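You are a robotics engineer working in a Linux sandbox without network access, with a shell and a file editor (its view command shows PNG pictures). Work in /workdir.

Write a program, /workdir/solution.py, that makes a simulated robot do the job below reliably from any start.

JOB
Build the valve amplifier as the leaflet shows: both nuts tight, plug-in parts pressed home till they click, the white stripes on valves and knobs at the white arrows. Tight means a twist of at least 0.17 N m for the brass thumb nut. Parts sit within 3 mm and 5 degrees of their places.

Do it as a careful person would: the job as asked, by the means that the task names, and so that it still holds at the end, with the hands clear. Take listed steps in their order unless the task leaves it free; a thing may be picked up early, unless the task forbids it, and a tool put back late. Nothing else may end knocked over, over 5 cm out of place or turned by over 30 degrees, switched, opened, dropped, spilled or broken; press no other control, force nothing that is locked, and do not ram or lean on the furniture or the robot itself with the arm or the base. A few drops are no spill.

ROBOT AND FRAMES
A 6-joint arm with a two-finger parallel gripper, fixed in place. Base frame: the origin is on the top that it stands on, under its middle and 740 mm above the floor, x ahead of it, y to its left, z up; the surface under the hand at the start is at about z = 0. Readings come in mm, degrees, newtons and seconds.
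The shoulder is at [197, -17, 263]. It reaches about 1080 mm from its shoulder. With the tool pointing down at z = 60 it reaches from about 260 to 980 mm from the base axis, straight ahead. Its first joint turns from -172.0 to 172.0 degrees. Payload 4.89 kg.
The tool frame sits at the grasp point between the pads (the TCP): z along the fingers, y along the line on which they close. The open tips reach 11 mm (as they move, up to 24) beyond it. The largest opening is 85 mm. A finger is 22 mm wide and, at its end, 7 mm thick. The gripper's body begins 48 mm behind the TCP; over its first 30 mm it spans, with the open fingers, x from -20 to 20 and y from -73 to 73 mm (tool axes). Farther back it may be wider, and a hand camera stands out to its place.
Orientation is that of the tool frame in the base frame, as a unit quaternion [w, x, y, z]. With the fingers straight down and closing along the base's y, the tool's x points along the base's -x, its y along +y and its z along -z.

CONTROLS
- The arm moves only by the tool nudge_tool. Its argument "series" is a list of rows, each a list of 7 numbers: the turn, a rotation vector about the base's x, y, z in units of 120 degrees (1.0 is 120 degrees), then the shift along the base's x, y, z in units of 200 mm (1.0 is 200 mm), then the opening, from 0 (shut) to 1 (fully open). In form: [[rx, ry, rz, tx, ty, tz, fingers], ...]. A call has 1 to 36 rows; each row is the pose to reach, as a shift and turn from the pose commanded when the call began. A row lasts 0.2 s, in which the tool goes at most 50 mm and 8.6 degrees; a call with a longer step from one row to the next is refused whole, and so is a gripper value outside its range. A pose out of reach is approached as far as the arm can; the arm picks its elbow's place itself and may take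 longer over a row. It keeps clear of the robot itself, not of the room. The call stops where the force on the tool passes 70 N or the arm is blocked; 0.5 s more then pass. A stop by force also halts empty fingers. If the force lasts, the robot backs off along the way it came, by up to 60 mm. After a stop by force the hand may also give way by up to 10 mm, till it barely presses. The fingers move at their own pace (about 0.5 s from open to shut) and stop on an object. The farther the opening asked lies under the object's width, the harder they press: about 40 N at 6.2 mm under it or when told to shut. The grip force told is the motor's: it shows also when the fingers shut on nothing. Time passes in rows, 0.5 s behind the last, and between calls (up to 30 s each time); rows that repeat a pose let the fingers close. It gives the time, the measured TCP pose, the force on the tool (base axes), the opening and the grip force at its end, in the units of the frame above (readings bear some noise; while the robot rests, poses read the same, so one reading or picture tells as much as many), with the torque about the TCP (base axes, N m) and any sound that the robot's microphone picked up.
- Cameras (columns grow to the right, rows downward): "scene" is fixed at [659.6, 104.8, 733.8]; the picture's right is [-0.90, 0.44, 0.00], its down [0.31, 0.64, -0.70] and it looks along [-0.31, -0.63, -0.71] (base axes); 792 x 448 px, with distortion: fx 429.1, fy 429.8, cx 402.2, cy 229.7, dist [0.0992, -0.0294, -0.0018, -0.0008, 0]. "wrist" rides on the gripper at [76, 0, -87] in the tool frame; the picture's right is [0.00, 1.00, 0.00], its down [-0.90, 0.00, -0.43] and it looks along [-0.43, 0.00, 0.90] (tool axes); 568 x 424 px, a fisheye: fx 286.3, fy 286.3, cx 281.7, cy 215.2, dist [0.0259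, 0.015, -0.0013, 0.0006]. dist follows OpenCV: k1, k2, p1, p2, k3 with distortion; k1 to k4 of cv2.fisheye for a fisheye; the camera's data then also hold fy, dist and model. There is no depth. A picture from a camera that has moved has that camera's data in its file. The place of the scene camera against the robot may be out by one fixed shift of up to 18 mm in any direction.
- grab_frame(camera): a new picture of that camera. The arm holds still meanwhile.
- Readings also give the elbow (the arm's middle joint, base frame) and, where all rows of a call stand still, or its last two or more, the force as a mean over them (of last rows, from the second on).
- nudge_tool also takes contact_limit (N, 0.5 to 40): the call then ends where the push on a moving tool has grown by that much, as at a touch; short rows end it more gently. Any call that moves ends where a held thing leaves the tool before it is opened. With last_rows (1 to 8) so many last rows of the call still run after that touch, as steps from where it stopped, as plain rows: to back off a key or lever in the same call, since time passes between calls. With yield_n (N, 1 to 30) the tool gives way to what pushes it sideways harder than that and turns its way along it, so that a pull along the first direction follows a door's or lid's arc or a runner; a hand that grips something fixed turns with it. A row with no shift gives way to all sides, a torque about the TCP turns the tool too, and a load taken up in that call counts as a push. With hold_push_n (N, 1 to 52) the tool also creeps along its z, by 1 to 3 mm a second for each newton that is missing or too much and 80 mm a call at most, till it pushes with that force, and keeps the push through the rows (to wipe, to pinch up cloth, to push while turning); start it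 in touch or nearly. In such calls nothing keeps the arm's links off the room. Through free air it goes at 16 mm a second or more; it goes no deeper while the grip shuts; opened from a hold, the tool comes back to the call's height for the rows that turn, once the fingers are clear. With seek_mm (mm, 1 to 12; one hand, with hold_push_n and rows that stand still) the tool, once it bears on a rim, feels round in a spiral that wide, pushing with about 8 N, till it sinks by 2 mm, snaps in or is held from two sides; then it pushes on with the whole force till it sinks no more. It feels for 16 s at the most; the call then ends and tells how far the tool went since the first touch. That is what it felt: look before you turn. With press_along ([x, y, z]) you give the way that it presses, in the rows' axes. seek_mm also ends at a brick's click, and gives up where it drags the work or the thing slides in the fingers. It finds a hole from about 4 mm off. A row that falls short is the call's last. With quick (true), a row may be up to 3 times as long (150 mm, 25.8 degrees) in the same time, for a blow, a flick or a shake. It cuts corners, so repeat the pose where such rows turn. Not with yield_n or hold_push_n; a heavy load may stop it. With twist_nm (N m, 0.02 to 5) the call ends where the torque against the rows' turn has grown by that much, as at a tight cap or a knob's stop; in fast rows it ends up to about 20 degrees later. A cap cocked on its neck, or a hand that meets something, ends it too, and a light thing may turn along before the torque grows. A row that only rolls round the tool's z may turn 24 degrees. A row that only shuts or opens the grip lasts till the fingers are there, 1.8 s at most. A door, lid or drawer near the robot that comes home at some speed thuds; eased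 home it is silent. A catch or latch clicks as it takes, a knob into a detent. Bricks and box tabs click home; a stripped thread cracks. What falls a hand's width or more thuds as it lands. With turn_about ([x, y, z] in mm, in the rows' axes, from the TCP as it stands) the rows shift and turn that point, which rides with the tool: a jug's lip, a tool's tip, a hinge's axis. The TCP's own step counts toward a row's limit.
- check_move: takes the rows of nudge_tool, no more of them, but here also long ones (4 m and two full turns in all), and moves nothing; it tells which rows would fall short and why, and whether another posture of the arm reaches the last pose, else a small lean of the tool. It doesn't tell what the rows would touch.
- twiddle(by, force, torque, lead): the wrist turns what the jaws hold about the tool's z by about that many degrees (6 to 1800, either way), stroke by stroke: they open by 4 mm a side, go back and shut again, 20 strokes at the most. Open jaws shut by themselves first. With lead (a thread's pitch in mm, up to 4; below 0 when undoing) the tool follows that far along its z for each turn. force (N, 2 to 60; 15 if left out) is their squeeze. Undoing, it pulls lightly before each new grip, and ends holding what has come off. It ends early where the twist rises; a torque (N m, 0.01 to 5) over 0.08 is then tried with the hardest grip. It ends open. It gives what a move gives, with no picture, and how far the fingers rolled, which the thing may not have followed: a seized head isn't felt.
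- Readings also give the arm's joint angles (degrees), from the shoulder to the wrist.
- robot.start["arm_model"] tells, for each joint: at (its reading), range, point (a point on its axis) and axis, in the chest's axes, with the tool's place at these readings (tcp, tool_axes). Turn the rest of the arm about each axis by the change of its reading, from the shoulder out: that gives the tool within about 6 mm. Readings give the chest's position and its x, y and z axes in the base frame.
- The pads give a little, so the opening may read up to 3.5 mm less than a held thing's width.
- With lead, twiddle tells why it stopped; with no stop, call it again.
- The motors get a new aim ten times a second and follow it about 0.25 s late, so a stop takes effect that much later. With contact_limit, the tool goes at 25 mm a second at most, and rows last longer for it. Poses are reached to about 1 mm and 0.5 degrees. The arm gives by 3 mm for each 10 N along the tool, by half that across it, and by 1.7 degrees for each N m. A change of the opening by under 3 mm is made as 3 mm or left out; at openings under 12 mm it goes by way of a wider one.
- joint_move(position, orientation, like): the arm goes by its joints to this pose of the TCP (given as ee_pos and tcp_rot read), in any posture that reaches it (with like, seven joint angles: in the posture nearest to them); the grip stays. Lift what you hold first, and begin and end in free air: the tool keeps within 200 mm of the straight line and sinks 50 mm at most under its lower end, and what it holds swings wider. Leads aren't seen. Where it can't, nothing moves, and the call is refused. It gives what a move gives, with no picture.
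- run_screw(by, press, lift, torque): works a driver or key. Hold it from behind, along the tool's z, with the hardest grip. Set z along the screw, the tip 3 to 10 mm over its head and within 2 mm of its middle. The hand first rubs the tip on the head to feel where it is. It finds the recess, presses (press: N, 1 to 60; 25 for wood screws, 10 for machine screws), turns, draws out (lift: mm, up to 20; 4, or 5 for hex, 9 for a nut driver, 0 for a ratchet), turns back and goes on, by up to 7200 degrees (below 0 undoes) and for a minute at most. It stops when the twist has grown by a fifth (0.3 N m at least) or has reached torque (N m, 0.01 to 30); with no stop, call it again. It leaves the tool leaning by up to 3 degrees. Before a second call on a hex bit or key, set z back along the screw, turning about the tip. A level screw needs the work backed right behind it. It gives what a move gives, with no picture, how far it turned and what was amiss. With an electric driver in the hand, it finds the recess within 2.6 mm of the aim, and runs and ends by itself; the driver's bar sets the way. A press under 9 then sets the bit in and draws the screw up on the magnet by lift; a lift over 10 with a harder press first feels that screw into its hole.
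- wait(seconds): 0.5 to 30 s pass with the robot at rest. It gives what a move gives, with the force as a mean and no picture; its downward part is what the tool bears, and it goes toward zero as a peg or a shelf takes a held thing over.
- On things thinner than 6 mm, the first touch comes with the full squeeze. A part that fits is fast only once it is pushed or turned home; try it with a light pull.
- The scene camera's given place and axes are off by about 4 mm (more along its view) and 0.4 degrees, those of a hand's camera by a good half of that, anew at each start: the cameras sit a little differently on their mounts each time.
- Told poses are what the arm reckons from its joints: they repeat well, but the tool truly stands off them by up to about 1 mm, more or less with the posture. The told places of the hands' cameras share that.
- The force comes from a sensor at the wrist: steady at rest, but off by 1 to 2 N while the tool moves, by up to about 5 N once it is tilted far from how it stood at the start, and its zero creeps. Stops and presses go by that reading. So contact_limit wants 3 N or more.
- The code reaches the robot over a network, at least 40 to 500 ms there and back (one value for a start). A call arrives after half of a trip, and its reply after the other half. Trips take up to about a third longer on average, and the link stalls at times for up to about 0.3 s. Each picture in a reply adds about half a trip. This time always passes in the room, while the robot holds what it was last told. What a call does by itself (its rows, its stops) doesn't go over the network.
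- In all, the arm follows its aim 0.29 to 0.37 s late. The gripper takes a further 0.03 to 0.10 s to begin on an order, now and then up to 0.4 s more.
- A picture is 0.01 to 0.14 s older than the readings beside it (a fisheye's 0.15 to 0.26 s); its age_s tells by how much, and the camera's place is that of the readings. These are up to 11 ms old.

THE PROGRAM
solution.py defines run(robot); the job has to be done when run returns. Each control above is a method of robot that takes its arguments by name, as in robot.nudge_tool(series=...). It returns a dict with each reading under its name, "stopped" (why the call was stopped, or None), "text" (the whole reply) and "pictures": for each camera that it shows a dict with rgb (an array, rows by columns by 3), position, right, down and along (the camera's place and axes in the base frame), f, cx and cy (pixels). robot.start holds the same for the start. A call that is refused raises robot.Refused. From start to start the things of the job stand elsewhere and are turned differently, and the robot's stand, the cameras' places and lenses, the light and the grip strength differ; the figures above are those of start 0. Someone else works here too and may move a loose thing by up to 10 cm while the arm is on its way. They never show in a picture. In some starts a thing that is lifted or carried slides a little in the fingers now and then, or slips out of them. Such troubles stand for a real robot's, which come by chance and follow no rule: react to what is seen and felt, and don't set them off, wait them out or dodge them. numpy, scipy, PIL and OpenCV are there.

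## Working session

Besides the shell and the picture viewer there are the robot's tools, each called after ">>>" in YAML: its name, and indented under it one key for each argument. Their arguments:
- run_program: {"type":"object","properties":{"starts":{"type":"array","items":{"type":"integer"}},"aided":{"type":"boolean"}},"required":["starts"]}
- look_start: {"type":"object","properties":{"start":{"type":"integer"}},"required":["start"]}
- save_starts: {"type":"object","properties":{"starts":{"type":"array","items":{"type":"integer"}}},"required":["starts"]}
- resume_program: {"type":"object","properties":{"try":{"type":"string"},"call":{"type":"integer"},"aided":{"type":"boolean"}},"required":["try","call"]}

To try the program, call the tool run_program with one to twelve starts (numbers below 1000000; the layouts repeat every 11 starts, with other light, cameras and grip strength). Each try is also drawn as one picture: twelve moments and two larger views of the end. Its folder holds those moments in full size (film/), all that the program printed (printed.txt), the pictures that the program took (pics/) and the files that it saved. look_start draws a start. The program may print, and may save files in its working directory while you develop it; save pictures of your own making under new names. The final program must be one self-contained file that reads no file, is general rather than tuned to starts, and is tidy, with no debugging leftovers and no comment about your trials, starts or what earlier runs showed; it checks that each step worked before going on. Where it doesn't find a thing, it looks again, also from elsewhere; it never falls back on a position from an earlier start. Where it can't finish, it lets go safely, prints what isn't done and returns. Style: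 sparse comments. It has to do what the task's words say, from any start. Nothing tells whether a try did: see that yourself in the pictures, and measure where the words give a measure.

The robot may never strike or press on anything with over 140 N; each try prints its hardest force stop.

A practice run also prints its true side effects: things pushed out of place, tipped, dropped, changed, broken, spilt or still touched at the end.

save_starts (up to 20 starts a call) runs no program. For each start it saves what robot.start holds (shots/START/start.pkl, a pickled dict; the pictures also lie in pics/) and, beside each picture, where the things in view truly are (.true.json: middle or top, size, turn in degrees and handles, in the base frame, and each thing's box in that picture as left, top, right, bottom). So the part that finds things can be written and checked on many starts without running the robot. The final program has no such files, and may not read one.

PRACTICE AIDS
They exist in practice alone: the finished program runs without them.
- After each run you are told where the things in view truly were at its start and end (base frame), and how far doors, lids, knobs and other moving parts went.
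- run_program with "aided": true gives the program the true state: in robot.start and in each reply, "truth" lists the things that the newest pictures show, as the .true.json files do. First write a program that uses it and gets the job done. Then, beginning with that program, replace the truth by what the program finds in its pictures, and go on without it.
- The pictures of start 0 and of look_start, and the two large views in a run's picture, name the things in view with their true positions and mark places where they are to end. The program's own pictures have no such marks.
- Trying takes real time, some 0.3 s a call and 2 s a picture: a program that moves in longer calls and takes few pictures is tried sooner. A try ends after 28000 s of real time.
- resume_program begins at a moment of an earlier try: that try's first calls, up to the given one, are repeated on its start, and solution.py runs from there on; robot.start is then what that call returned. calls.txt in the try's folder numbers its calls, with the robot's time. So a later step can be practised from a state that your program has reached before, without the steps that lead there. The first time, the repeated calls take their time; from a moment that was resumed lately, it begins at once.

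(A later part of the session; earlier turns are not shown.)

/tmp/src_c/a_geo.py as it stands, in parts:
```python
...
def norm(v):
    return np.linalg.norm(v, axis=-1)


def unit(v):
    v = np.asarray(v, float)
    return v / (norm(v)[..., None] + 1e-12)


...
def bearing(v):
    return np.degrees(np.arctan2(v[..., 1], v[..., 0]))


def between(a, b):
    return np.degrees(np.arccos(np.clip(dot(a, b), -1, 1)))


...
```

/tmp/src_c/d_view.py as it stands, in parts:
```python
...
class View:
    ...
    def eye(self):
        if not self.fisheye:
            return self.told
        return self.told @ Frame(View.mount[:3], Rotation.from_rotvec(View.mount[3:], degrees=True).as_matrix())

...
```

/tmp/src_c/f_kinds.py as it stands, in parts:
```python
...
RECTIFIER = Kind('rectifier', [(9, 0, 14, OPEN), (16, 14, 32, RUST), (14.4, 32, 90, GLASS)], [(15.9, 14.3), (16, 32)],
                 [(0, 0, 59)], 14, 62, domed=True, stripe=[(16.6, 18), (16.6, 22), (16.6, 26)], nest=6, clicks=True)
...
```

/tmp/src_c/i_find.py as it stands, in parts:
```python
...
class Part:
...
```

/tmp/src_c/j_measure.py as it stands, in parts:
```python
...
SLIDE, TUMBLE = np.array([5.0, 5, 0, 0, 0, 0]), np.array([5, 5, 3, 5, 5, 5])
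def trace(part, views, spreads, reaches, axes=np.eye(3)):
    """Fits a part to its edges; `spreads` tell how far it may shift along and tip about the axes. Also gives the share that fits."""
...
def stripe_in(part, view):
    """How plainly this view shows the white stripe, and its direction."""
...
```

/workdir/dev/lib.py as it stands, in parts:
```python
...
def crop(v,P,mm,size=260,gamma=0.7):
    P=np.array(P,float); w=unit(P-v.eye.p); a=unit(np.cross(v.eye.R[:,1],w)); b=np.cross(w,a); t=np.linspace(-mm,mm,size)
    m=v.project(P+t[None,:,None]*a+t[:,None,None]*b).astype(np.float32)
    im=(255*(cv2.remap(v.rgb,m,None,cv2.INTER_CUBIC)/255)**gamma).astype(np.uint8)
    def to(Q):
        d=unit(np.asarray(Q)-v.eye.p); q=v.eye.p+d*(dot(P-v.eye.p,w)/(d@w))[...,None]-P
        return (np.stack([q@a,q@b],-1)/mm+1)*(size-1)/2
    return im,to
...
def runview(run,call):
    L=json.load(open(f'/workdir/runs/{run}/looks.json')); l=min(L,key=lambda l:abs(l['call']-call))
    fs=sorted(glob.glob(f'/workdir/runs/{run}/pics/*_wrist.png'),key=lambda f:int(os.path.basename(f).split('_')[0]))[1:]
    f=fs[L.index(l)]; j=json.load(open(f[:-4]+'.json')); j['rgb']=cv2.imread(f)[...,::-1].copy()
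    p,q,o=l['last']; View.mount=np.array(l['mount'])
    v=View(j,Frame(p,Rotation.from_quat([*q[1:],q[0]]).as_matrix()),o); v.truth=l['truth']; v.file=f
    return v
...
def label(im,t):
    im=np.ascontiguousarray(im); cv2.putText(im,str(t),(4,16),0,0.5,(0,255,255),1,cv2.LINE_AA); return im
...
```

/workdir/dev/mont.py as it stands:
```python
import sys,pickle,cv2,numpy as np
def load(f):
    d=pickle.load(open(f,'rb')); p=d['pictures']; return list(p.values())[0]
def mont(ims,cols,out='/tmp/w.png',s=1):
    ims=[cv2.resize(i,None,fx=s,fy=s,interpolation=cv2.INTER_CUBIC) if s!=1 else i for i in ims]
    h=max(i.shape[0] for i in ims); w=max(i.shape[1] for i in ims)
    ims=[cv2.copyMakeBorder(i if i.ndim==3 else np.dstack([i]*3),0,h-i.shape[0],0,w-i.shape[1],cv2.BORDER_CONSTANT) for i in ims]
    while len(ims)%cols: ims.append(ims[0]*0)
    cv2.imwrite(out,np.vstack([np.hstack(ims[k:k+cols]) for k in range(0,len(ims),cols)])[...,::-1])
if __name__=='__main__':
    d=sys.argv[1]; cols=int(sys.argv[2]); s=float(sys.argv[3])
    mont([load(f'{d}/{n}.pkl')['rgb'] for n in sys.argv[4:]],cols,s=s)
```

```bash
cd /workdir && grep -vE "rival|busy|shown|stock" runs/035_start408/log.txt | sed -n '/TRIAL rectifier/,$p' | cut -c1-190 | head -90; echo; grep -vE "busy|shown|stock" runs/035_start404/log.txt | awk '/TRIAL power valve drop/{f=1} f' | cut -c1-190 | head -60
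```

```text
212s #105 === TRIAL rectifier drop
226s #110 study <recti [ 240.3 -185.7   58.2] s3.5> [4.1, 2.8]
226s #110 stripe 3.51
226s #110 plan True 5.52 [ 15.   -32.    -5.09  67.83   0.     0.  ] 13 [ 281.85 -549.12   59.  ] [-47.98   8.27 148.51 142.78 119.07 117.16] [-67.94  31.39 101.32 128.27 121.72  98.41]
232s #114 near <recti [ 239.2 -186.    58.2] s3.5> [-1.06 -0.27  0.  ] 2.95 0.37
242s #120 grip 30.40 [0.4 0.4 0.3] [-0.2  -0.2  -0.12] 37.00
248s #123 HEARD thud
248s #123 mess: dropped
263s #132 hunt [ 249.9 -180.3  237.8] <recti [ 269.8 -228.7   36.9] s2.5 ax[ 0.42 -0.91  0.04]>
269s #136 study <recti [ 269.4 -228.2   36.8] s2.7 ax[ 0.43 -0.9  -0.01]> [2.0, 3.1]
274s #138 study <recti [ 269.2 -227.9   36.9] s2.7 ax[ 0.42 -0.91 -0.03]> [3.0, 2.1]
282s #141 study <recti [ 269.  -228.1   36.2] s2.9 ax[ 0.43 -0.9  -0.02]> [3.1, 2.0, 3.0]
295s #148 hunt [ 269.78 -228.66   36.9 ]
350s #183 hunt [ 274.34 -257.      0.  ]
436s #239 foam score 1.30
467s #243 study <recti [ 269.2 -228.    37.1] s2.6 ax[ 0.43 -0.9  -0.03]> [1.8, 3.2]
475s #246 study <recti [ 269.1 -227.6   36.3] s3.4 ax[ 0.42 -0.91  0.  ]> [3.3, 3.2]
480s #248 study <recti [ 268.9 -227.3   35.4] s3.2 ax[ 0.42 -0.91 -0.02]> [3.2, 3.1, 2.8]
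480s #248 plan False 11.38 [  0.   -72.    -5.    96.     0.    10.83] 13 [ -58.15 -749.12    0.  ] [-70.65  19.7  133.55 134.1   91.76  -5.06] [-90.92  66.64  52.93  82.74 157.29 129.07]
490s #252 near <recti [ 268.9 -227.6   35.4] s3.2 ax[ 0.42 -0.91 -0.02]> [-0.01 -0.28  0.  ] 2.73 0.42
499s #258 grip 30.10 [0.6 0.3 0.5] [ 0.03 -0.3   0.59] 36.50
516s #264 hold <recti [ -58.8 -748.9   69.7] s3.2> change [ 0.05 -0.09  0.  ] None
519s #265 set down -1.46 [-0.7 -0.1  0.8]
529s #272 study <recti [ -59.8 -749.5   52.2] s2.8> [2.6, 2.7]
529s #272 stripe None
535s #274 study <recti [ -59.6 -749.8   52.2] s2.9> [2.6, 2.7, 2.9]
535s #274 stripe None
538s #276 study <recti [ -59.8 -750.2   52.2] s3.0> [2.6, 2.6, 3.1, 3.0]
538s #276 stripe None
542s #278 study <recti [ -59.9 -750.    52.2] s2.9> [2.7, 2.6, 3.0, 3.0, 2.6]
542s #278 stripe None
551s #281 study <recti [ -59.6 -750.1   52.2] s2.9> [2.6, 2.6, 3.1, 3.0, 2.6, 2.5]
551s #281 stripe None
551s #281 plan False 3.59 [285.   -22.    -1.    42.     0.     2.51] 13 [ -58.15 -749.12    0.  ] [-105.42   62.75   47.6    91.15  100.93  151.43] [-105.34   62.56   47.98   91.32  100.91 
563s #286 near <recti [ -59.7 -749.4   52.2] s2.9> [-0.05  0.63  0.  ] 2.88 0.51
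574s #292 grip 30.10 [0.  0.4 0.2] [0.07 0.13 0.55] 36.90
584s #297 hold <recti [ -58.3 -748.8   69.6] s2.9 ax[0. 0. 1.]> change [-0.44  0.16  0.  ] None
588s #298 set down -0.30 [0.4 0.2 1.3]
597s #305 study <recti [ -60.1 -750.    52.2] s2.8> [2.8, 2.7]
597s #305 stripe None
603s #307 study <recti [ -59.9 -750.1   52.2] s3.0> [2.8, 2.8, 3.2]
603s #307 stripe None
606s #309 study <recti [ -60.1 -750.3   52.2] s3.0> [2.8, 2.6, 3.3, 3.0]
606s #309 stripe None
610s #311 study <recti [ -60.2 -750.3   52.2] s2.9> [2.8, 2.6, 3.2, 3.0, 2.3]
610s #311 stripe None
619s #314 study <recti [ -59.8 -750.2   52.2] s3.0> [2.7, 2.7, 3.3, 2.9, 2.4, 2.9]
619s #314 stripe None
619s #314 plan False 3.59 [285.   -22.    -1.    42.     0.     2.51] 13 [ -58.15 -749.12    0.  ] [-105.43   62.78   47.55   91.12  100.94  151.43] [-105.34   62.56   47.98   91.32  100.91 
631s #319 near <recti [ -59.9 -749.7   52.2] s3.0> [-0.12  0.54  0.  ] 2.76 0.49
639s #323 grip 30.10 [0.  0.4 0.5] [ 0.07 -0.18  0.25] 36.70
650s #328 hold <recti [ -58.8 -748.2   70.2] s3.0> change [-0.23  0.08  0.  ] None
653s #329 set down -0.20 [0.  0.7 1.1]
663s #336 study <recti [ -60.  -748.9   52.2] s2.9> [2.8, 2.8]
663s #336 stripe None
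667s #338 study <recti [ -59.8 -749.    52.2] s3.0> [2.8, 2.8, 2.9]
667s #338 stripe None
672s #340 study <recti [ -59.6 -749.    52.2] s3.0> [2.8, 2.8, 3.0, 2.8]
672s #340 stripe None
681s #343 study <recti [ -59.4 -749.1   52.2] s3.0> [2.8, 2.8, 3.1, 2.8, 2.5]
681s #343 stripe None
687s #345 study <recti [ -59.2 -749.3   53. ] s3.1> [2.9, 2.8, 3.2, 2.9, 2.5, 3.2]
687s #345 stripe None
687s #345 plan False 3.25 [120.  32.   2.  48.   0.   3.] 13 [ -58.15 -749.12    0.  ] [-102.09   67.55   38.63   81.42  110.96  -37.37] [-102.07   67.65   38.53   81.29  110.8   -37.43]
696s #349 near <recti [ -59.  -749.3   53. ] s3.1> [ 0.16 -0.03  0.  ] 2.90 0.58
707s #355 grip 30.70 [0.6 0.7 0.9] [-0.36 -0.3   0.19] 36.70
718s #360 hold <recti [ -58.  -749.2   70.5] s3.1 ax[0. 0. 1.]> change [-0.09  0.12  0.  ] None
721s #361 set down 0.82 [-0.1  1.5  1.8]
734s #368 study <recti [ -58.4 -749.4   53. ] s2.9> [2.8, 2.9]
734s #368 stripe None
737s #370 study <recti [ -58.5 -749.4   53. ] s3.0> [2.8, 2.9, 2.9]
737s #370 stripe None
742s #372 study <recti [ -58.5 -749.4   53. ] s3.1> [2.8, 2.8, 2.9, 3.2]
742s #372 stripe None
744s #374 study <recti [ -58.5 -749.4   53. ] s3.1> [2.7, 2.8, 2.9, 3.1, 3.1]
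744s #374 stripe None
750s #376 study <recti [ -58.6 -749.4   53. ] s3.0> [2.7, 2.8, 2.9, 3.2, 3.1, 2.7]
750s #376 stripe None
750s #376 plan False 3.59 [285.   -22.    -1.    42.     0.     2.51] 13 [ -58.15 -749.12    0.  ] [-105.35   62.69   47.61   90.93  100.96  151.52] [-105.34   62.56   47.98   91.32  100.91 
755s #380 near <recti [ -58.6 -749.2   53. ] s3.0> [-0.06  0.23  0.  ] 2.84 0.50
764s #384 grip 30.10 [-0.2  0.8  0.3] [0.15 0.38 0.05] 37.40
774s #389 hold <recti [ -58.  -749.4   70.4] s3.0 ax[-0.  0.  1.]> change [-0.15 -0.18  0.  ] None
778s #390 set down 0.90 [0.3 1.  0.4]
787s #397 study <recti [ -58.9 -749.5   52.2] s2.8> [2.6, 2.8]
787s #397 stripe None
793s #399 study <recti [ -58.7 -749.9   52.2] s3.0> [2.6, 2.8, 3.1]
793s #399 stripe None
796s #401 study <recti [ -58.8 -750.2   52.2] s3.0> [2.6, 2.7, 3.2, 3.0]
796s #401 stripe None
801s #403 study <recti [ -58.7 -749.9   52.2] s3.0> [2.6, 2.9, 3.1, 3.0, 2.7]

454s #186 === TRIAL power valve drop
462s #189 look failed [  69.37 -326.46  182.92] None
464s #191    rival [0. 0. 1.] 1.20 0.22 0.00 -2.10
464s #191    rival [-1.   -0.05 -0.02] 5.02 0.61 0.00 -6.97
464s #191    rival [0.99 0.05 0.1 ] 3.32 0.44 0.03 -4.63
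464s #191 study <power [  69.3 -257.4   14.8] s5.0 ax[-1.   -0.05 -0.02] T[ 1.7 -0.6  0.2] y5 t92> [4.8, 4.5]
468s #193    rival [0. 0. 1.] 1.21 0.22 0.00 -2.07
468s #193    rival [-1.   -0.04 -0.03] 5.18 0.60 0.00 -7.10
468s #193    rival [0.99 0.07 0.08] 3.07 0.42 0.29 -4.08
468s #193 study <power [  69.5 -257.9   15.4] s5.2 ax[-1.   -0.04 -0.03] T[ 1.5 -0.1 -0.4] y5 t92> [4.6, 4.5, 5.0]
468s #193 plan False 25.52 [157.5  102.     2.    48.    90.    23.55] 13 [ 437.34 -376.45   16.  ] [-102.15   18.59  146.05  145.47  105.82 -104.55] [-60.27  32.21 118.87 147.88  78.43  74.
468s #194 check: would fall short: row 16 (row 16: the arm would meet the robot's body; short by 13.0 mm and 0.0 degrees; no clear posture reaches the last pose from here; it does with the t
468s #194 plan False 26.08 [ -22.5  -110.      0.     48.     90.     24.01] 13 [ 437.34 -376.45   16.  ] [-96.26  20.3  145.61 146.59 111.72  80.77] [ -64.04   32.65  118.52  144.39   71.14
468s #195 check: would fall short: row 7 (row 7: the arm would meet the robot's body; short by 16.0 mm and 0.0 degrees; no clear posture reaches the last pose from here; it does with the too
468s #195 plan False 26.30 [-22.5 -92.   -4.   21.   90.   23.8] 13 [ 437.34 -376.45   16.  ] [-105.23   17.2   145.85  141.71   97.26   73.05] [ -58.23   32.4   118.89  150.83   88.05 -103.
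468s #196 check: would fall short: row 8 (row 8: the arm would meet the robot's body; short by 13.0 mm and 0.0 degrees; no clear posture reaches the last pose from here; it does with the too
468s #196 plan False 27.22 [157.5  124.    -2.    51.    90.    24.39] 13 [ 437.34 -376.45   16.  ] [-87.1   25.07 144.38 147.03 122.45 -90.13] [-69.62  35.02 116.86 136.18  59.45  61.06]
468s #197 check: would fall short: row 16 (row 16: the arm would meet the robot's body; short by 26.0 mm and 0.0 degrees; no clear posture reaches the last pose from here; it does with the t
468s #197 plan False 30.38 [ -22.5  -132.      4.     54.     90.     25.15] 13 [ 425.4  -331.87   16.  ] [-82.63  28.28 143.41 145.92 128.62  95.15] [-70.86  45.   138.78 210.59  56.37 -47.
468s #198 check: would fall short: row 7 (row 7: the arm would meet the robot's body; short by 36.0 mm and 0.0 degrees; no clear posture reaches the last pose from here; it does with the too
468s #198 plan False 34.44 [157.5  140.    -5.    75.    90.    27.65] 13 [ 437.34 -376.45   16.  ] [-81.58  32.79 143.9  148.91 136.1  -82.8 ] [-72.64  39.41 114.21 124.69  47.26  50.84]
468s #199 check: would fall short: row 17 (row 17: the arm would meet the robot's body; short by 50.0 mm and 0.0 degrees; no clear posture reaches the last pose from here; it does with the t
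468s #199 plan False 36.42 [157.5   82.     2.    21.    90.    24.13] 13 [ 437.34 -376.45   16.  ] [-112.64   16.56  145.59  137.8    90.75 -113.59] [-53.2   33.07 118.38 152.6   97.92  81.
468s #200 check: would fall short: row 12, 13, 14, 15, 16 (row 12: the arm would meet the robot's body; short by 8.0 mm and 19.0 degrees; no clear posture reaches the last pose from here; it
468s #200 plan False 37.08 [-22.5  -92.    -3.    72.    90.    24.18] 13 [ 437.34 -376.45   16.  ] [-113.35   17.64  145.95  143.4   100.15   65.36] [-52.68  32.55 118.27 150.55  88.02 -97.
468s #201 check: would fall short: row 5, 6, 7, 8 (row 5: the arm would meet the robot's body; short by 21.0 mm and 6.0 degrees; no clear posture reaches the last pose from here; it does wit
468s #201 plan False 37.52 [157.5  102.     2.    48.    90.    23.55] 13 [ 437.34 -376.45   16.  ] [-102.15   18.59  146.05  145.47  105.82 -104.55] [-60.27  32.21 118.87 147.88  78.43  74.
468s #202 check: would fall short: row 16 (row 16: the arm would meet the robot's body; short by 13.0 mm and 0.0 degrees; no clear posture reaches the last pose from here; it does with the t
468s #202 plan False 37.94 [-30.   -92.    -2.    21.    90.    28.16] 7 [ 437.34 -376.45   16.  ] [-103.67   20.3   140.05  131.52   98.65   75.22] [ -58.23   32.13  118.88  150.55   88.05 
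490s #206 near <power [  69.8 -257.6   15.4] s5.2 ax[-1.   -0.04 -0.03] T[ 1.2 -0.4 -0.4] y5 t92> [0.37 0.3  0.  ] 4.85 0.53
499s #212 grip 32.00 [ 1.4 -0.9  1. ] [ 0.24  0.64 -0.43] 43.90
505s #215 HEARD thud
505s #215 mess: dropped
519s #224 hunt [  98.7 -263.7  185.6]
580s #259 hunt [ 216.22 -206.03    0.  ]
689s #317 foam score 1.91
729s #324 hunt [ 214.25 -205.35    0.  ] <fuse  [ 194.1 -348.4   13.9] s5.3> <recti [216.8 -46.1  16.9] s4.9 ax[ 0.13  0.99 -0.03]> <drive [ 247.7 -207.8   41.5] s4.7 T[ 1.3 -0.2  0.5]> <dri
850s #386 hunt [ 214.25 -205.35    0.  ]
909s #414 SETBACK no power valve in sight | None [529.8 -43.2 344.6]
909s #414 === FAILED power valve the power valve could not be fitted [('power valve', [138.0, -217.0, 28.0], 115), ('power valve', [469.0, -144.0, 46.0], 0)]
909s #414 === TRIAL capacitor drop
927s #419    rival [0. 0. 1.] 5.33 0.63 0.00 -7.85
927s #419    rival [-0.89 -0.38 -0.26] 1.35 0.28 0.00 -1.97
927s #419    rival [ 0.  0. -1.] 3.51 0.35 0.00 -4.80
927s #419    rival [0.92 0.33 0.21] 1.03 0.26 0.12 -1.57
927s #419 study <capac [ 310.1 -863.1   22.5] s5.3 T[1.9 0.1 0.5]> [5.5, 4.7]
927s #419 plan True 0.04 [105.   0.   0.  21.   0.   0.] 13 [ 363.09 -578.57   58.  ] [-82.42  73.8   30.17 103.96  90.    -7.42] [-74.19  35.77  96.34 132.1   90.     5.  ]
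935s #423 near <capac [ 310.1 -863.2   22.5] s5.3 T[1.9 0.2 0.5]> [-0.01 -0.16  0.  ] 5.56 0.81
945s #429 grip 24.80 [-0.4 -0.7  0.7] [-0.07 -0.56  0.59] 44.00
951s #432 mess: dropped
969s #442 hunt [ 313.  -859.7  194.8] <capac [ 269.  -918.1   22.5] s5.2 ax[ 0.  0. -1.] T[2.  0.1 0.5] t180>
976s #446    rival [ 0.  0. -1.] 4.08 0.72 0.00 -6.86
976s #446    rival [ 0.62  0.79 -0.02] 1.03 0.37 0.00 -2.03
976s #446    rival [0. 0. 1.] 3.55 0.41 0.00 -5.19
976s #446    rival [-0.63 -0.77  0.07] 0.27 0.22 0.00 -0.74
976s #446 study <capac [ 268.8 -918.1   22.5] s4.1 ax[ 0.  0. -1.] T[2.2 0.1 0.5] t180> [3.5, 4.3]
979s #448    rival [ 0.  0. -1.] 4.49 0.70 0.00 -7.20
979s #448    rival [ 0.93 -0.28  0.25] 0.40 0.15 0.05 -0.54
979s #448    rival [0. 0. 1.] 3.84 0.41 0.00 -5.48
979s #448    rival [-0.82  0.33 -0.47] 0.87 0.26 0.21 -1.20
```

```bash
cd /workdir && cat > /tmp/t10.py <<'EOF'
exec(open('/workdir/dev/lib.py').read()); log=lambda *a:None
rows=[]
for run,calls,foot in (('035_start403',(132,134,137,139,142,144),(567,542,0)),('035_start408',(270,272,274,276,278,281),(-59.8,-749.8,0))):
    ims=[]
    for c in calls:
        v=runview(run,c); p=Part(RECTIFIER,foot); s=unit(v.eye.p-p.middle); q=trace(p,[v],SLIDE/3,(3,2,1.5))[0]; st,way=stripe_in(q,v)
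        print(run,c,'side',round(bearing(s)),'slant',round(between(s,Z)),'dist',round(norm(v.eye.p-p.middle)),'stripe',round(float(st),2),round(bearing(way)))
        ims.append(label(crop(v,p.foot+30*Z,45,260)[0],f'{c} {bearing(s):.0f}'))
    rows.append(np.hstack(ims))
cv2.imwrite('/tmp/w.png',np.vstack(rows)[...,::-1])
EOF
python3 /tmp/t10.py
```

```text
035_start403 132 side -135 slant 47 dist 225 stripe -0.0 6
035_start403 134 side 90 slant 47 dist 224 stripe 0.1 44
035_start403 137 side -30 slant 47 dist 225 stripe 0.01 -22
035_start403 139 side -15 slant 47 dist 224 stripe 0.14 38
035_start403 142 side 180 slant 48 dist 224 stripe -0.0 0
035_start403 144 side 120 slant 47 dist 225 stripe -0.0 0
035_start408 270 side -43 slant 48 dist 228 stripe -0.0 39
035_start408 272 side -73 slant 36 dist 190 stripe -0.0 5
035_start408 274 side 31 slant 60 dist 284 stripe -0.0 116
035_start408 276 side 16 slant 48 dist 285 stripe -0.0 101
035_start408 278 side -59 slant 47 dist 228 stripe -0.0 26
035_start408 281 side 140 slant 10 dist 229 stripe -0.0 -9
```

View /tmp/w.png

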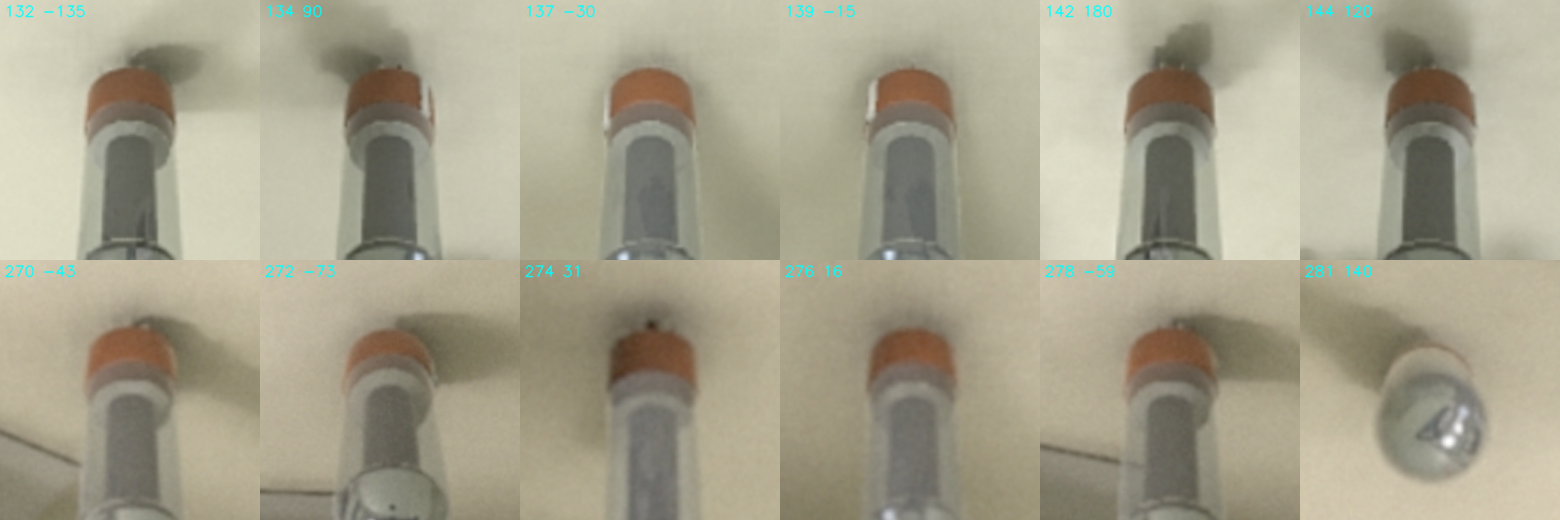

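```bash
cd /workdir; wc -l src/*; cat src/k_plan.py
```

```text
   138 src/a_geo.py
    84 src/b_kin.py
   146 src/c_arm.py
   105 src/d_view.py
    99 src/e_chassis.py
   113 src/f_kinds.py
    39 src/g_colour.py
   163 src/h_bench.py
   260 src/i_find.py
   135 src/j_measure.py
   279 src/k_plan.py
   503 src/m_job.py
  2064 total
# ---------------------------------------------------------------- planning

SPINS = np.arange(0, 360, 15.0)


def below(height):
    return Box(Frame([0, 0, 0]), (-3000, -3000, -500), (3000, 3000, height))


def around(obstacles, point, reach=330):
    """The obstacles that matter to a hand near this point, without those that stand right under or over it."""
    return [thing for thing in obstacles if not isinstance(thing, Drum) or 4 < norm((thing.frame.p - point)[:2]) < reach]


def load_balls(held):
    kind = held.kind
    radius = min(kind.radius, kind.length / 2)
    ring = (kind.radius - radius) * heading(np.arange(0, 360, 60.0)) if kind.radius > radius else np.zeros((1, 3))
    points = (np.linspace(radius, kind.length - radius, 4)[:, None, None] * Z + ring).reshape(-1, 3)
    return np.c_[held.frame.world(points), np.full(len(points), radius + 2)]


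def lifted(tool, height, load=None):
    """The tool pose straight above, with the hand and its load at that height or higher."""
    balls = hand_balls(25) if load is None else np.vstack([hand_balls(25), load])
    lowest = (tool.world(balls[:, :3])[..., 2] - balls[:, 3]).min(-1)
    return tool.shifted(np.maximum(height - lowest, 0)[..., None] * Z)


def survey_poses(chassis, count, obstacles, done):
    """Tool poses that see the most of the table that earlier views have seen the least of."""
    x, y = grid(np.arange(-780, 781, 40), np.arange(-780, 781, 40))
    cells = chassis.p + np.c_[x, y, 0 * x]
    cells = cells[(np.hypot(x, y) < (760 if done else 640)) & Bench.in_reach(cells) & (PEDESTAL.distance(cells) > 0)]

    def sees(eyes):
        c = (cells - eyes.p[..., None, :]) @ eyes.R
        up, side = np.degrees(np.arctan2(-c[..., 1], c[..., 2])), np.degrees(np.arctan2(c[..., 0], np.hypot(c[..., 1], c[..., 2])))
        return ((up < 38) & (np.abs(side) < 47) & ((up > -7) | (up > -30) & (np.abs(side) < 15))) * np.minimum(430 / norm(c), 1.2) ** 1.5

    worth = np.interp(norm(cells - chassis.p), [350, 640], [1, 0.35]) * np.prod([1 - 0.5 * sees(view.eye) for view in done], 0)
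    x, y, yaw = grid(np.arange(-480, 481, 60), np.arange(-480, 481, 60), [90, 135, 180, 225, 270])
    p = chassis.p + np.c_[x, y, 345 + 0 * x]
    poses = Frame(p, downward(bearing(p - SHOULDER) + yaw))[np.hypot(x, y) < (500 if done else 370)]
    poses = poses[clearance(poses, 85, obstacles).min(0) > 15]
    good, chosen = sees(poses @ CAMERA), []
    for _ in range(count):
        chosen.append((good @ worth).argmax())
        worth = worth * (1 - 0.5 * good[chosen[-1]])
        good[norm((poses @ CAMERA).p - (poses @ CAMERA).p[chosen[-1]]) < 70] = 0
    return [poses[i] for i in chosen]


def viewpoint(arm, obstacles, target, slant, distance, earlier=(), side=None):
    """A tool pose that sees the target about so many degrees off the vertical, and from a new side or the given one."""
    yaw, pitch, far = grid(SPINS, [-40, -28, -16, -4, 10, 24], distance * np.array([1, 1.2, 1.5, 1.9]))
    poses = aimed(target, yaw, pitch, far)
    eyes = (poses @ CAMERA).p
    sight = unit(eyes - target)
    q = joints(poses)
    cost = (np.abs(between(sight, Z) - slant) / 8 + 5 * np.log(far / distance) + 9 * arm.shunned(poses)
            + norm((q - joints(arm.pose)) * [2, 1, 1, 1, 1, 1]) / 120)
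    if side is not None:
        cost = cost + between(unit(sight * [1, 1, 0]), side) / 4
    for view in earlier:
        cost = cost + 5 * np.maximum(1 - between(sight, unit(view.eye.p - target)) / (1.5 * slant + 15), 0)
    line = target + sight[:, None] * np.arange(25, 200, 9.0)[:, None]
    obstacles = around(obstacles, target, 400)
    cost = cost + 6 * (np.min([thing.distance(line).min(-1) for thing in obstacles], 0) < 6)
    for group in np.array_split(np.argsort(cost), 8):
        room, ease, _ = clearance(poses[group], 85, obstacles + [below(TALLEST)])
        free = (room > 18) & (ease > 8)
        if free.any():
            return poses[group[free.argmax()]]
    raise Setback('no place to look from')


class Grasps:
    """Ways to hold a part across a given width, as tool poses in its frame.

    The fingers lean by `pitch` from the part's axis; their tips lie `aside` of that axis and at a `height` above the foot.
    `back` is how far the open hand withdraws, `tilt` how far from upright the part is to be let go.
    """

    def __init__(self, kind, width, gap, rows):
        self.kind, self.width, self.gap, self.opening, self.rows = kind, width, gap, width + gap, np.array(rows, float)
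        self.spin, self.pitch, aside, height, self.tilt, self.cost = self.rows.T
        R, lean = downward(self.spin, self.pitch), np.radians(self.pitch)
        self.tools = Frame(aside[..., None] * heading(self.spin) + height[..., None] * Z - tip_reach(width) * R[..., 2], R)
        self.back = (10 + np.maximum((kind.length - height) * np.cos(lean), -height * np.cos(lean))
                     + aside * np.sin(lean) + kind.radius * np.abs(np.sin(lean)))

    def __getitem__(self, i):
        return Grasps(self.kind, self.width, self.gap, self.rows[i])


def holds(kind, radius, pitch, tilt):
    """Places for the fingertips (aside, height) where the pads bite at that radius and the part can be set down; their cost."""
    aside, height = grid(np.arange(-15, 15.1, 1.0), np.arange(-12, kind.length + 12, 1 + kind.length // 40))
    sin, cos = np.sin(np.radians(pitch)), np.cos(np.radians(pitch))

    def inside(points, half, deepest):
        a, h = points[:, 0] - aside[:, None], points[:, 1] - height[:, None]
        return np.min([half - np.abs(a * cos + h * sin), h * cos - a * sin, deepest - h * cos + a * sin], 0)

    sides = np.array([(r, z) for r, low, high, _ in kind.drums for z in np.arange(low + 0.4, high, 0.8)])
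    line, wider = sides[sides[:, 0] == radius] * [0, 1], sides[sides[:, 0] > radius][::2]
    bite, fouls = inside(line, 11, 30), np.zeros(len(aside), bool)
    for share in (-1, 0, 1) if len(wider) else ():
        fouls |= inside(np.c_[share * np.sqrt(wider[:, 0] ** 2 - radius ** 2), wider[:, 1]], 12, 45).max(1) > -1
    fouls |= (inside(kind.corners, 26, 999) > 0).any(1, where=(kind.corners[:, 1] - height[:, None]) * cos > 60)
    up = np.array([-np.sign(pitch) * np.sin(np.radians(tilt)), np.cos(np.radians(tilt))])
    spare = np.c_[aside, height] @ up - 11 * abs(up @ [cos, sin]) - (kind.corners @ up).min()
    cost = (9 / np.clip(bite.max(1), 0.1, 8) + 8 / np.clip((bite > 0.5).sum(1), 1, 14) + np.maximum(2.5 - spare, 0) / 3
            + np.abs(line[bite.argmax(1), 1] - kind.balance) / 40)
    return np.c_[aside, height, cost][(bite.max(1) > 2.2) & (spare > 0.5) & ~fouls]


def loose_grasps(part, radius, gap, ways):
    """The firmest grasps that keep the fingertips off the ground, for each way (pitch, tilt, cost) and each side."""
    kind, up, rows = part.kind, part.frame.R.T @ Z, []
    rolls = np.arange(-37.5, 38, 7.5)
    spins = SPINS if part.level else np.r_[rolls, rolls + 180] + bearing(up)
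    ground = kind.corners @ [norm(up[:2]), up[2]]
    for pitch, tilt, extra in ways:
        pads = holds(kind, radius, pitch, tilt)
        for spin, R in zip(spins, downward(spins, pitch)):
            slant = between(R[:, 2], -up)
            spare = (pads[:, :2] @ [heading(spin) @ up, up[2]] - 11 * abs(R[:, 0] @ up) - (radius + gap / 2 + 7) * abs(R[:, 1] @ up)
                     - ground.min())
            cost = (pads[:, 2] + extra + np.maximum(3 - spare, 0) / 2 + max(slant - 45, 0) / 8 + 4 * abs(R[:, 1] @ up) + (13 - gap) / 3)
            zones = np.where((spare > 1.2) & (slant < 71), pads[:, 1] // 24 * (kind.length > 40), np.nan)
            for zone in np.unique(zones[np.isfinite(zones)]):
                i = np.where(zones == zone, cost, np.inf).argmin()
                rows.append((spin, pitch, *pads[i, :2], tilt, cost[i]))
    return Grasps(kind, 2 * radius, gap, np.reshape(rows, (-1, 6)))


def approach(tool, grasp, skyline):
    """The poses by which the open hand comes to a tool pose."""
    near = tool.shifted(-np.multiply(grasp.back, tool.axis.T).T)
    return [lifted(near, skyline), near, tool]


def effort(arm, tools, grasps, obstacles, skyline):
    """The cost of working at these tool poses: tight room and joints near their ends; infinite where the hand doesn't fit."""
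    room, ease, lowest = clearance(tools, grasps.opening, obstacles)
    cost = np.where((room > 0.3) & (ease > -22) & (lowest > 0.4), 0.0, np.inf)
    i = np.nonzero(cost == 0)[0]
    if len(i):
        over, near, tools = [poses[i] for poses in approach(tools, grasps, skyline)]
        path = [tools.shifted(9 * Z), tools.shifted(35 * Z), lifted(tools, skyline + 20), near, near.shifted(40 * Z), over]
        room, ease_above, _ = np.min([clearance(poses, grasps.opening, obstacles) for poses in path], 0)
        ease, roll = np.minimum(ease[i], ease_above), np.abs(joints(tools)[:, 5])
        tight = np.maximum(11 - room, 0) ** 2 / 9 + np.maximum(6 - ease, 0) / 4 + 4 * (ease < 1) + np.maximum(roll - 155, 0) / 8
        cost[i] = np.where((room > 1) & (ease > -22), tight + 6 * arm.shunned(tools) + roll / (40 if grasps.kind is NUT else 300), np.inf)
    return cost


def plan_direct(arm, bench, part, seat):
    """The cheapest way straight to the seat: cost, grasp, and the part's frame on the seat."""
    kind, best = part.kind, (np.inf, None, None)
    here, there = [around(bench.obstacles(part), point) for point in (part.middle, seat.p)]
    for pitch in (0,) if kind in (NUT, RING) else (0, 10, -10, 20, -20, 32, -32, 45, -45):
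        aside, height = np.clip(pitch / 5, -6, 6) * np.cos(np.radians(pitch)), kind.tips + 11 * abs(np.sin(np.radians(pitch)))
        for gap in (13, 7):
            extra = abs(pitch) * (0.4 if kind.length < 30 else 0.15) + (13 - gap) / 3
            if extra >= best[0]:
                continue
            grasps = Grasps(kind, kind.width, gap, [(spin, pitch, aside, height, 0, 0) for spin in SPINS])
            take = effort(arm, part.frame @ grasps.tools, grasps, here, bench.skyline(part.middle))
            put = effort(arm, seat @ grasps.tools, grasps, there, bench.skyline(seat.p))
            if kind.stripe:
                stripe_shown = np.cos(np.radians(SPINS)) * np.sin(np.radians(27 - 0.85 * pitch))
                take = put = (take + put + np.clip(40 * (0.48 - stripe_shown) + np.abs(wrap(SPINS)) / 12, 0, 9) * kind.domed) / 2
            if take.min() + put.min() + extra < best[0]:
                spun = Frame([0, 0, 0], turn(Z, SPINS[put.argmin()] - SPINS[take.argmin()]))
                best = (take.min() + put.min() + extra, grasps[take.argmin()], seat @ spun)
    return best


def free_spots(bench, part):
    """Open places on the table, in easy reach."""
    cells = bench.cells[::5, ::5].reshape(-1, 3)
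    cells = cells[(bench.inland(cells) > 60) & (np.abs(norm((cells - SHOULDER)[:, :2]) - 630) < 200)]
    room = np.min([thing.distance(cells + 12 * Z) for thing in bench.obstacles(part)], 0)
    cost = (np.maximum(120 - room, 0) + np.maximum(170 - bench.inland(cells), 0) * 0.7 + norm(cells - bench.chassis.p) / 25
            + np.abs(norm((cells - SHOULDER)[:, :2]) - 620) / 15 + 999 * (room < 55))
    spots = []
    for cell in cells[np.argsort(cost)]:
        if len(spots) < 5 and all(norm(cell - spot) > 90 for spot in spots):
            spots.append(cell)
    return spots


def plan_aside(arm, bench, part, grasp, spots):
    """Where to set down a part in this grasp: the cost and its frame there. It is laid only so that it can be stood up next."""
    kind, best = grasp.kind, (np.inf, None)
    R = turn(Z, SPINS) @ turn(Y, np.sign(grasp.pitch) * grasp.tilt) @ turn(Z, -grasp.spin)
    height = -(kind.corners @ heading(90 - grasp.tilt)[:2]).min()
    righting = Grasps(kind, grasp.width, 13, (0, -52, 0, kind.balance, 0, 0))
    for rank, spot in enumerate(spots):
        if rank < best[0]:
            places, obstacles = Frame(spot + height * Z - kind.length / 2 * R[..., 2] * [1, 1, 0], R), around(bench.obstacles(part), spot)
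            put = effort(arm, places @ grasp.tools, grasp, obstacles, bench.skyline(spot)) + rank
            if grasp.tilt == 90:
                lying = Frame(places.p, turn(Z, bearing(places.axis)) @ np.array([Z, -Y, X]).T)
                put += np.minimum(effort(arm, lying @ righting.tools, righting, obstacles, bench.skyline(spot)), 15)
                put += np.abs(wrap(bearing(places.axis) - bearing(spot - SHOULDER) - 90)) / 45
            best = min(best, (put.min(), places[put.argmin()]), key=lambda plan: plan[0])
    return best


def ways_down(part):
    """Pitch, tilt and cost of the ways to set a part down: on its foot, so that it falls on its foot, or else on its side."""
    kind, ways = part.kind, []
    for pitch in (0, 12, 22, 32, 42, 52, 62, 72, 82, 92, 102, 110, 116, 124, 132, 140, 148, 156):
        if pitch <= 72:
            ways.append((pitch, 0, pitch / 30 + max(pitch - 52, 0) / 10))
        if kind.length < 2 * kind.radius and 6 < pitch - 46 < kind.tipping - 8:
            ways.append((pitch, pitch - 46, 2 + pitch / 25))
        elif pitch > 52 and kind is not PLATE and not part.upright:
            ways.append((pitch, 90, 18 + max(pitch - 135, 0) / 6))
    return ways + [(-pitch, tilt, cost) for pitch, tilt, cost in ways if pitch]


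def plan_staging(arm, bench, part, ways):
    """The cheapest way to bring a part to an open place."""
    kind, best, options = part.kind, (np.inf, None, None), []
    obstacles, spots = around(bench.obstacles(part), part.middle), free_spots(bench, part)
    for radius in {r for r, _, _, colour in kind.drums if r > 7.5 and colour != OPEN}:
        for gap in (13, 7):
            grasps = loose_grasps(part, radius, gap, ways)
            take = grasps.cost + effort(arm, part.frame @ grasps.tools, grasps, obstacles, bench.skyline(part.middle))
            for pitch, tilt in set(zip(grasps.pitch, grasps.tilt)):
                i = np.where((grasps.pitch == pitch) & (grasps.tilt == tilt), take, np.inf).argmin()
                options.append((take[i], grasps[i]))
    for take, grasp in sorted(options, key=lambda option: option[0]):
        if take < best[0]:
            put, place = plan_aside(arm, bench, part, grasp, spots)
            best = min(best, (take + put, grasp, place), key=lambda plan: plan[0])
    return best


def rough_holds(part, lump):
    """Holds round a part, on its upright stand-in; for a lying one also the shut fingers on top of it."""
    points, half = part.hull() - lump.foot, lump.kind.length / 2
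    pitch, off = grid([0, 12, -12, 22, -22, 32, -32, 45, -45], [-8, -4, 0, 4, 8])
    sin, cos = np.sin(np.radians(pitch)), np.cos(np.radians(pitch))
    height = 2 + 11 * np.abs(sin)
    aside = (off + (half - height) * sin) / cos
    for spin, gap in zip(*grid(np.arange(0, 360, 7.5), [11, 5])):
        rows = np.column_stack(np.broadcast_arrays(spin, pitch, aside, height, 0, np.abs(pitch) / 15 + off ** 2 / 20 + (11 - gap) / 3))
        yield Grasps(lump.kind, 2 * np.abs(points @ heading(spin + 90)).max(), gap, rows[(half - height) * cos + aside * sin > 1])
    for spin in bearing(part.axis) + np.array([90, -90]) if abs(part.axis[2]) < 0.3 else ():
        rows = np.column_stack(np.broadcast_arrays(spin, pitch, off * cos - half * sin, half * (1 + cos) + off * sin, 0, 25 + np.abs(pitch) / 5))
        yield Grasps(lump.kind, 0, 0, rows[(off == 4 * np.sign(pitch)) & (np.abs(pitch) < 40)])


def plan_drawing(arm, bench, part):
    """For a part that lies too tight for a proper grasp: the cost, a rough hold, its upright stand-in, and a shift that frees it."""
    points, obstacles, best = part.hull(), around(bench.obstacles(part), part.middle), (np.inf, None, None, None)
    foot = np.r_[part.middle[:2], points[:, 2].min()]
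    lump = Part(Kind(part.kind.name, [(norm((points - foot)[:, :2]).max(), 0, np.ptp(points[:, 2]), OPEN)], (), (), 0, 0), foot)
    shifts = 70 * heading(SPINS)
    steps = shifts[:, None] * np.linspace(0, 1, 8)[:, None]
    room = np.min([thing.distance(points + 3 * Z + steps[:, :, None]).min(-1) for thing in obstacles], 0)
    gain = np.where((room.min(1) > room[:, 0] - 1) & (bench.inland(foot + shifts) > 60), room[:, -1], -np.inf)
    for grasps in rough_holds(part, lump):
        if grasps.opening < 85:
            tools = lump.frame @ grasps.tools
            cost = grasps.cost + effort(arm, tools, grasps, obstacles, bench.skyline(part.middle))
            i = cost.argmin()
            if cost[i] < best[0]:
                free = clearance(tools[i].shifted(steps.reshape(-1, 3) + 3 * Z), grasps.opening, obstacles)[:2].reshape(2, len(shifts), -1)
                score = np.where((free[0].min(1) > 0) & (free[1].min(1) > -22), gain, -np.inf)
                score -= np.abs(shifts @ part.axis) * (grasps.width == 0)
                best = min(best, (cost[i] + (70 - score.max()) / 10, grasps[i], lump, shifts[score.argmax()]), key=lambda plan: plan[0])
    return best
```

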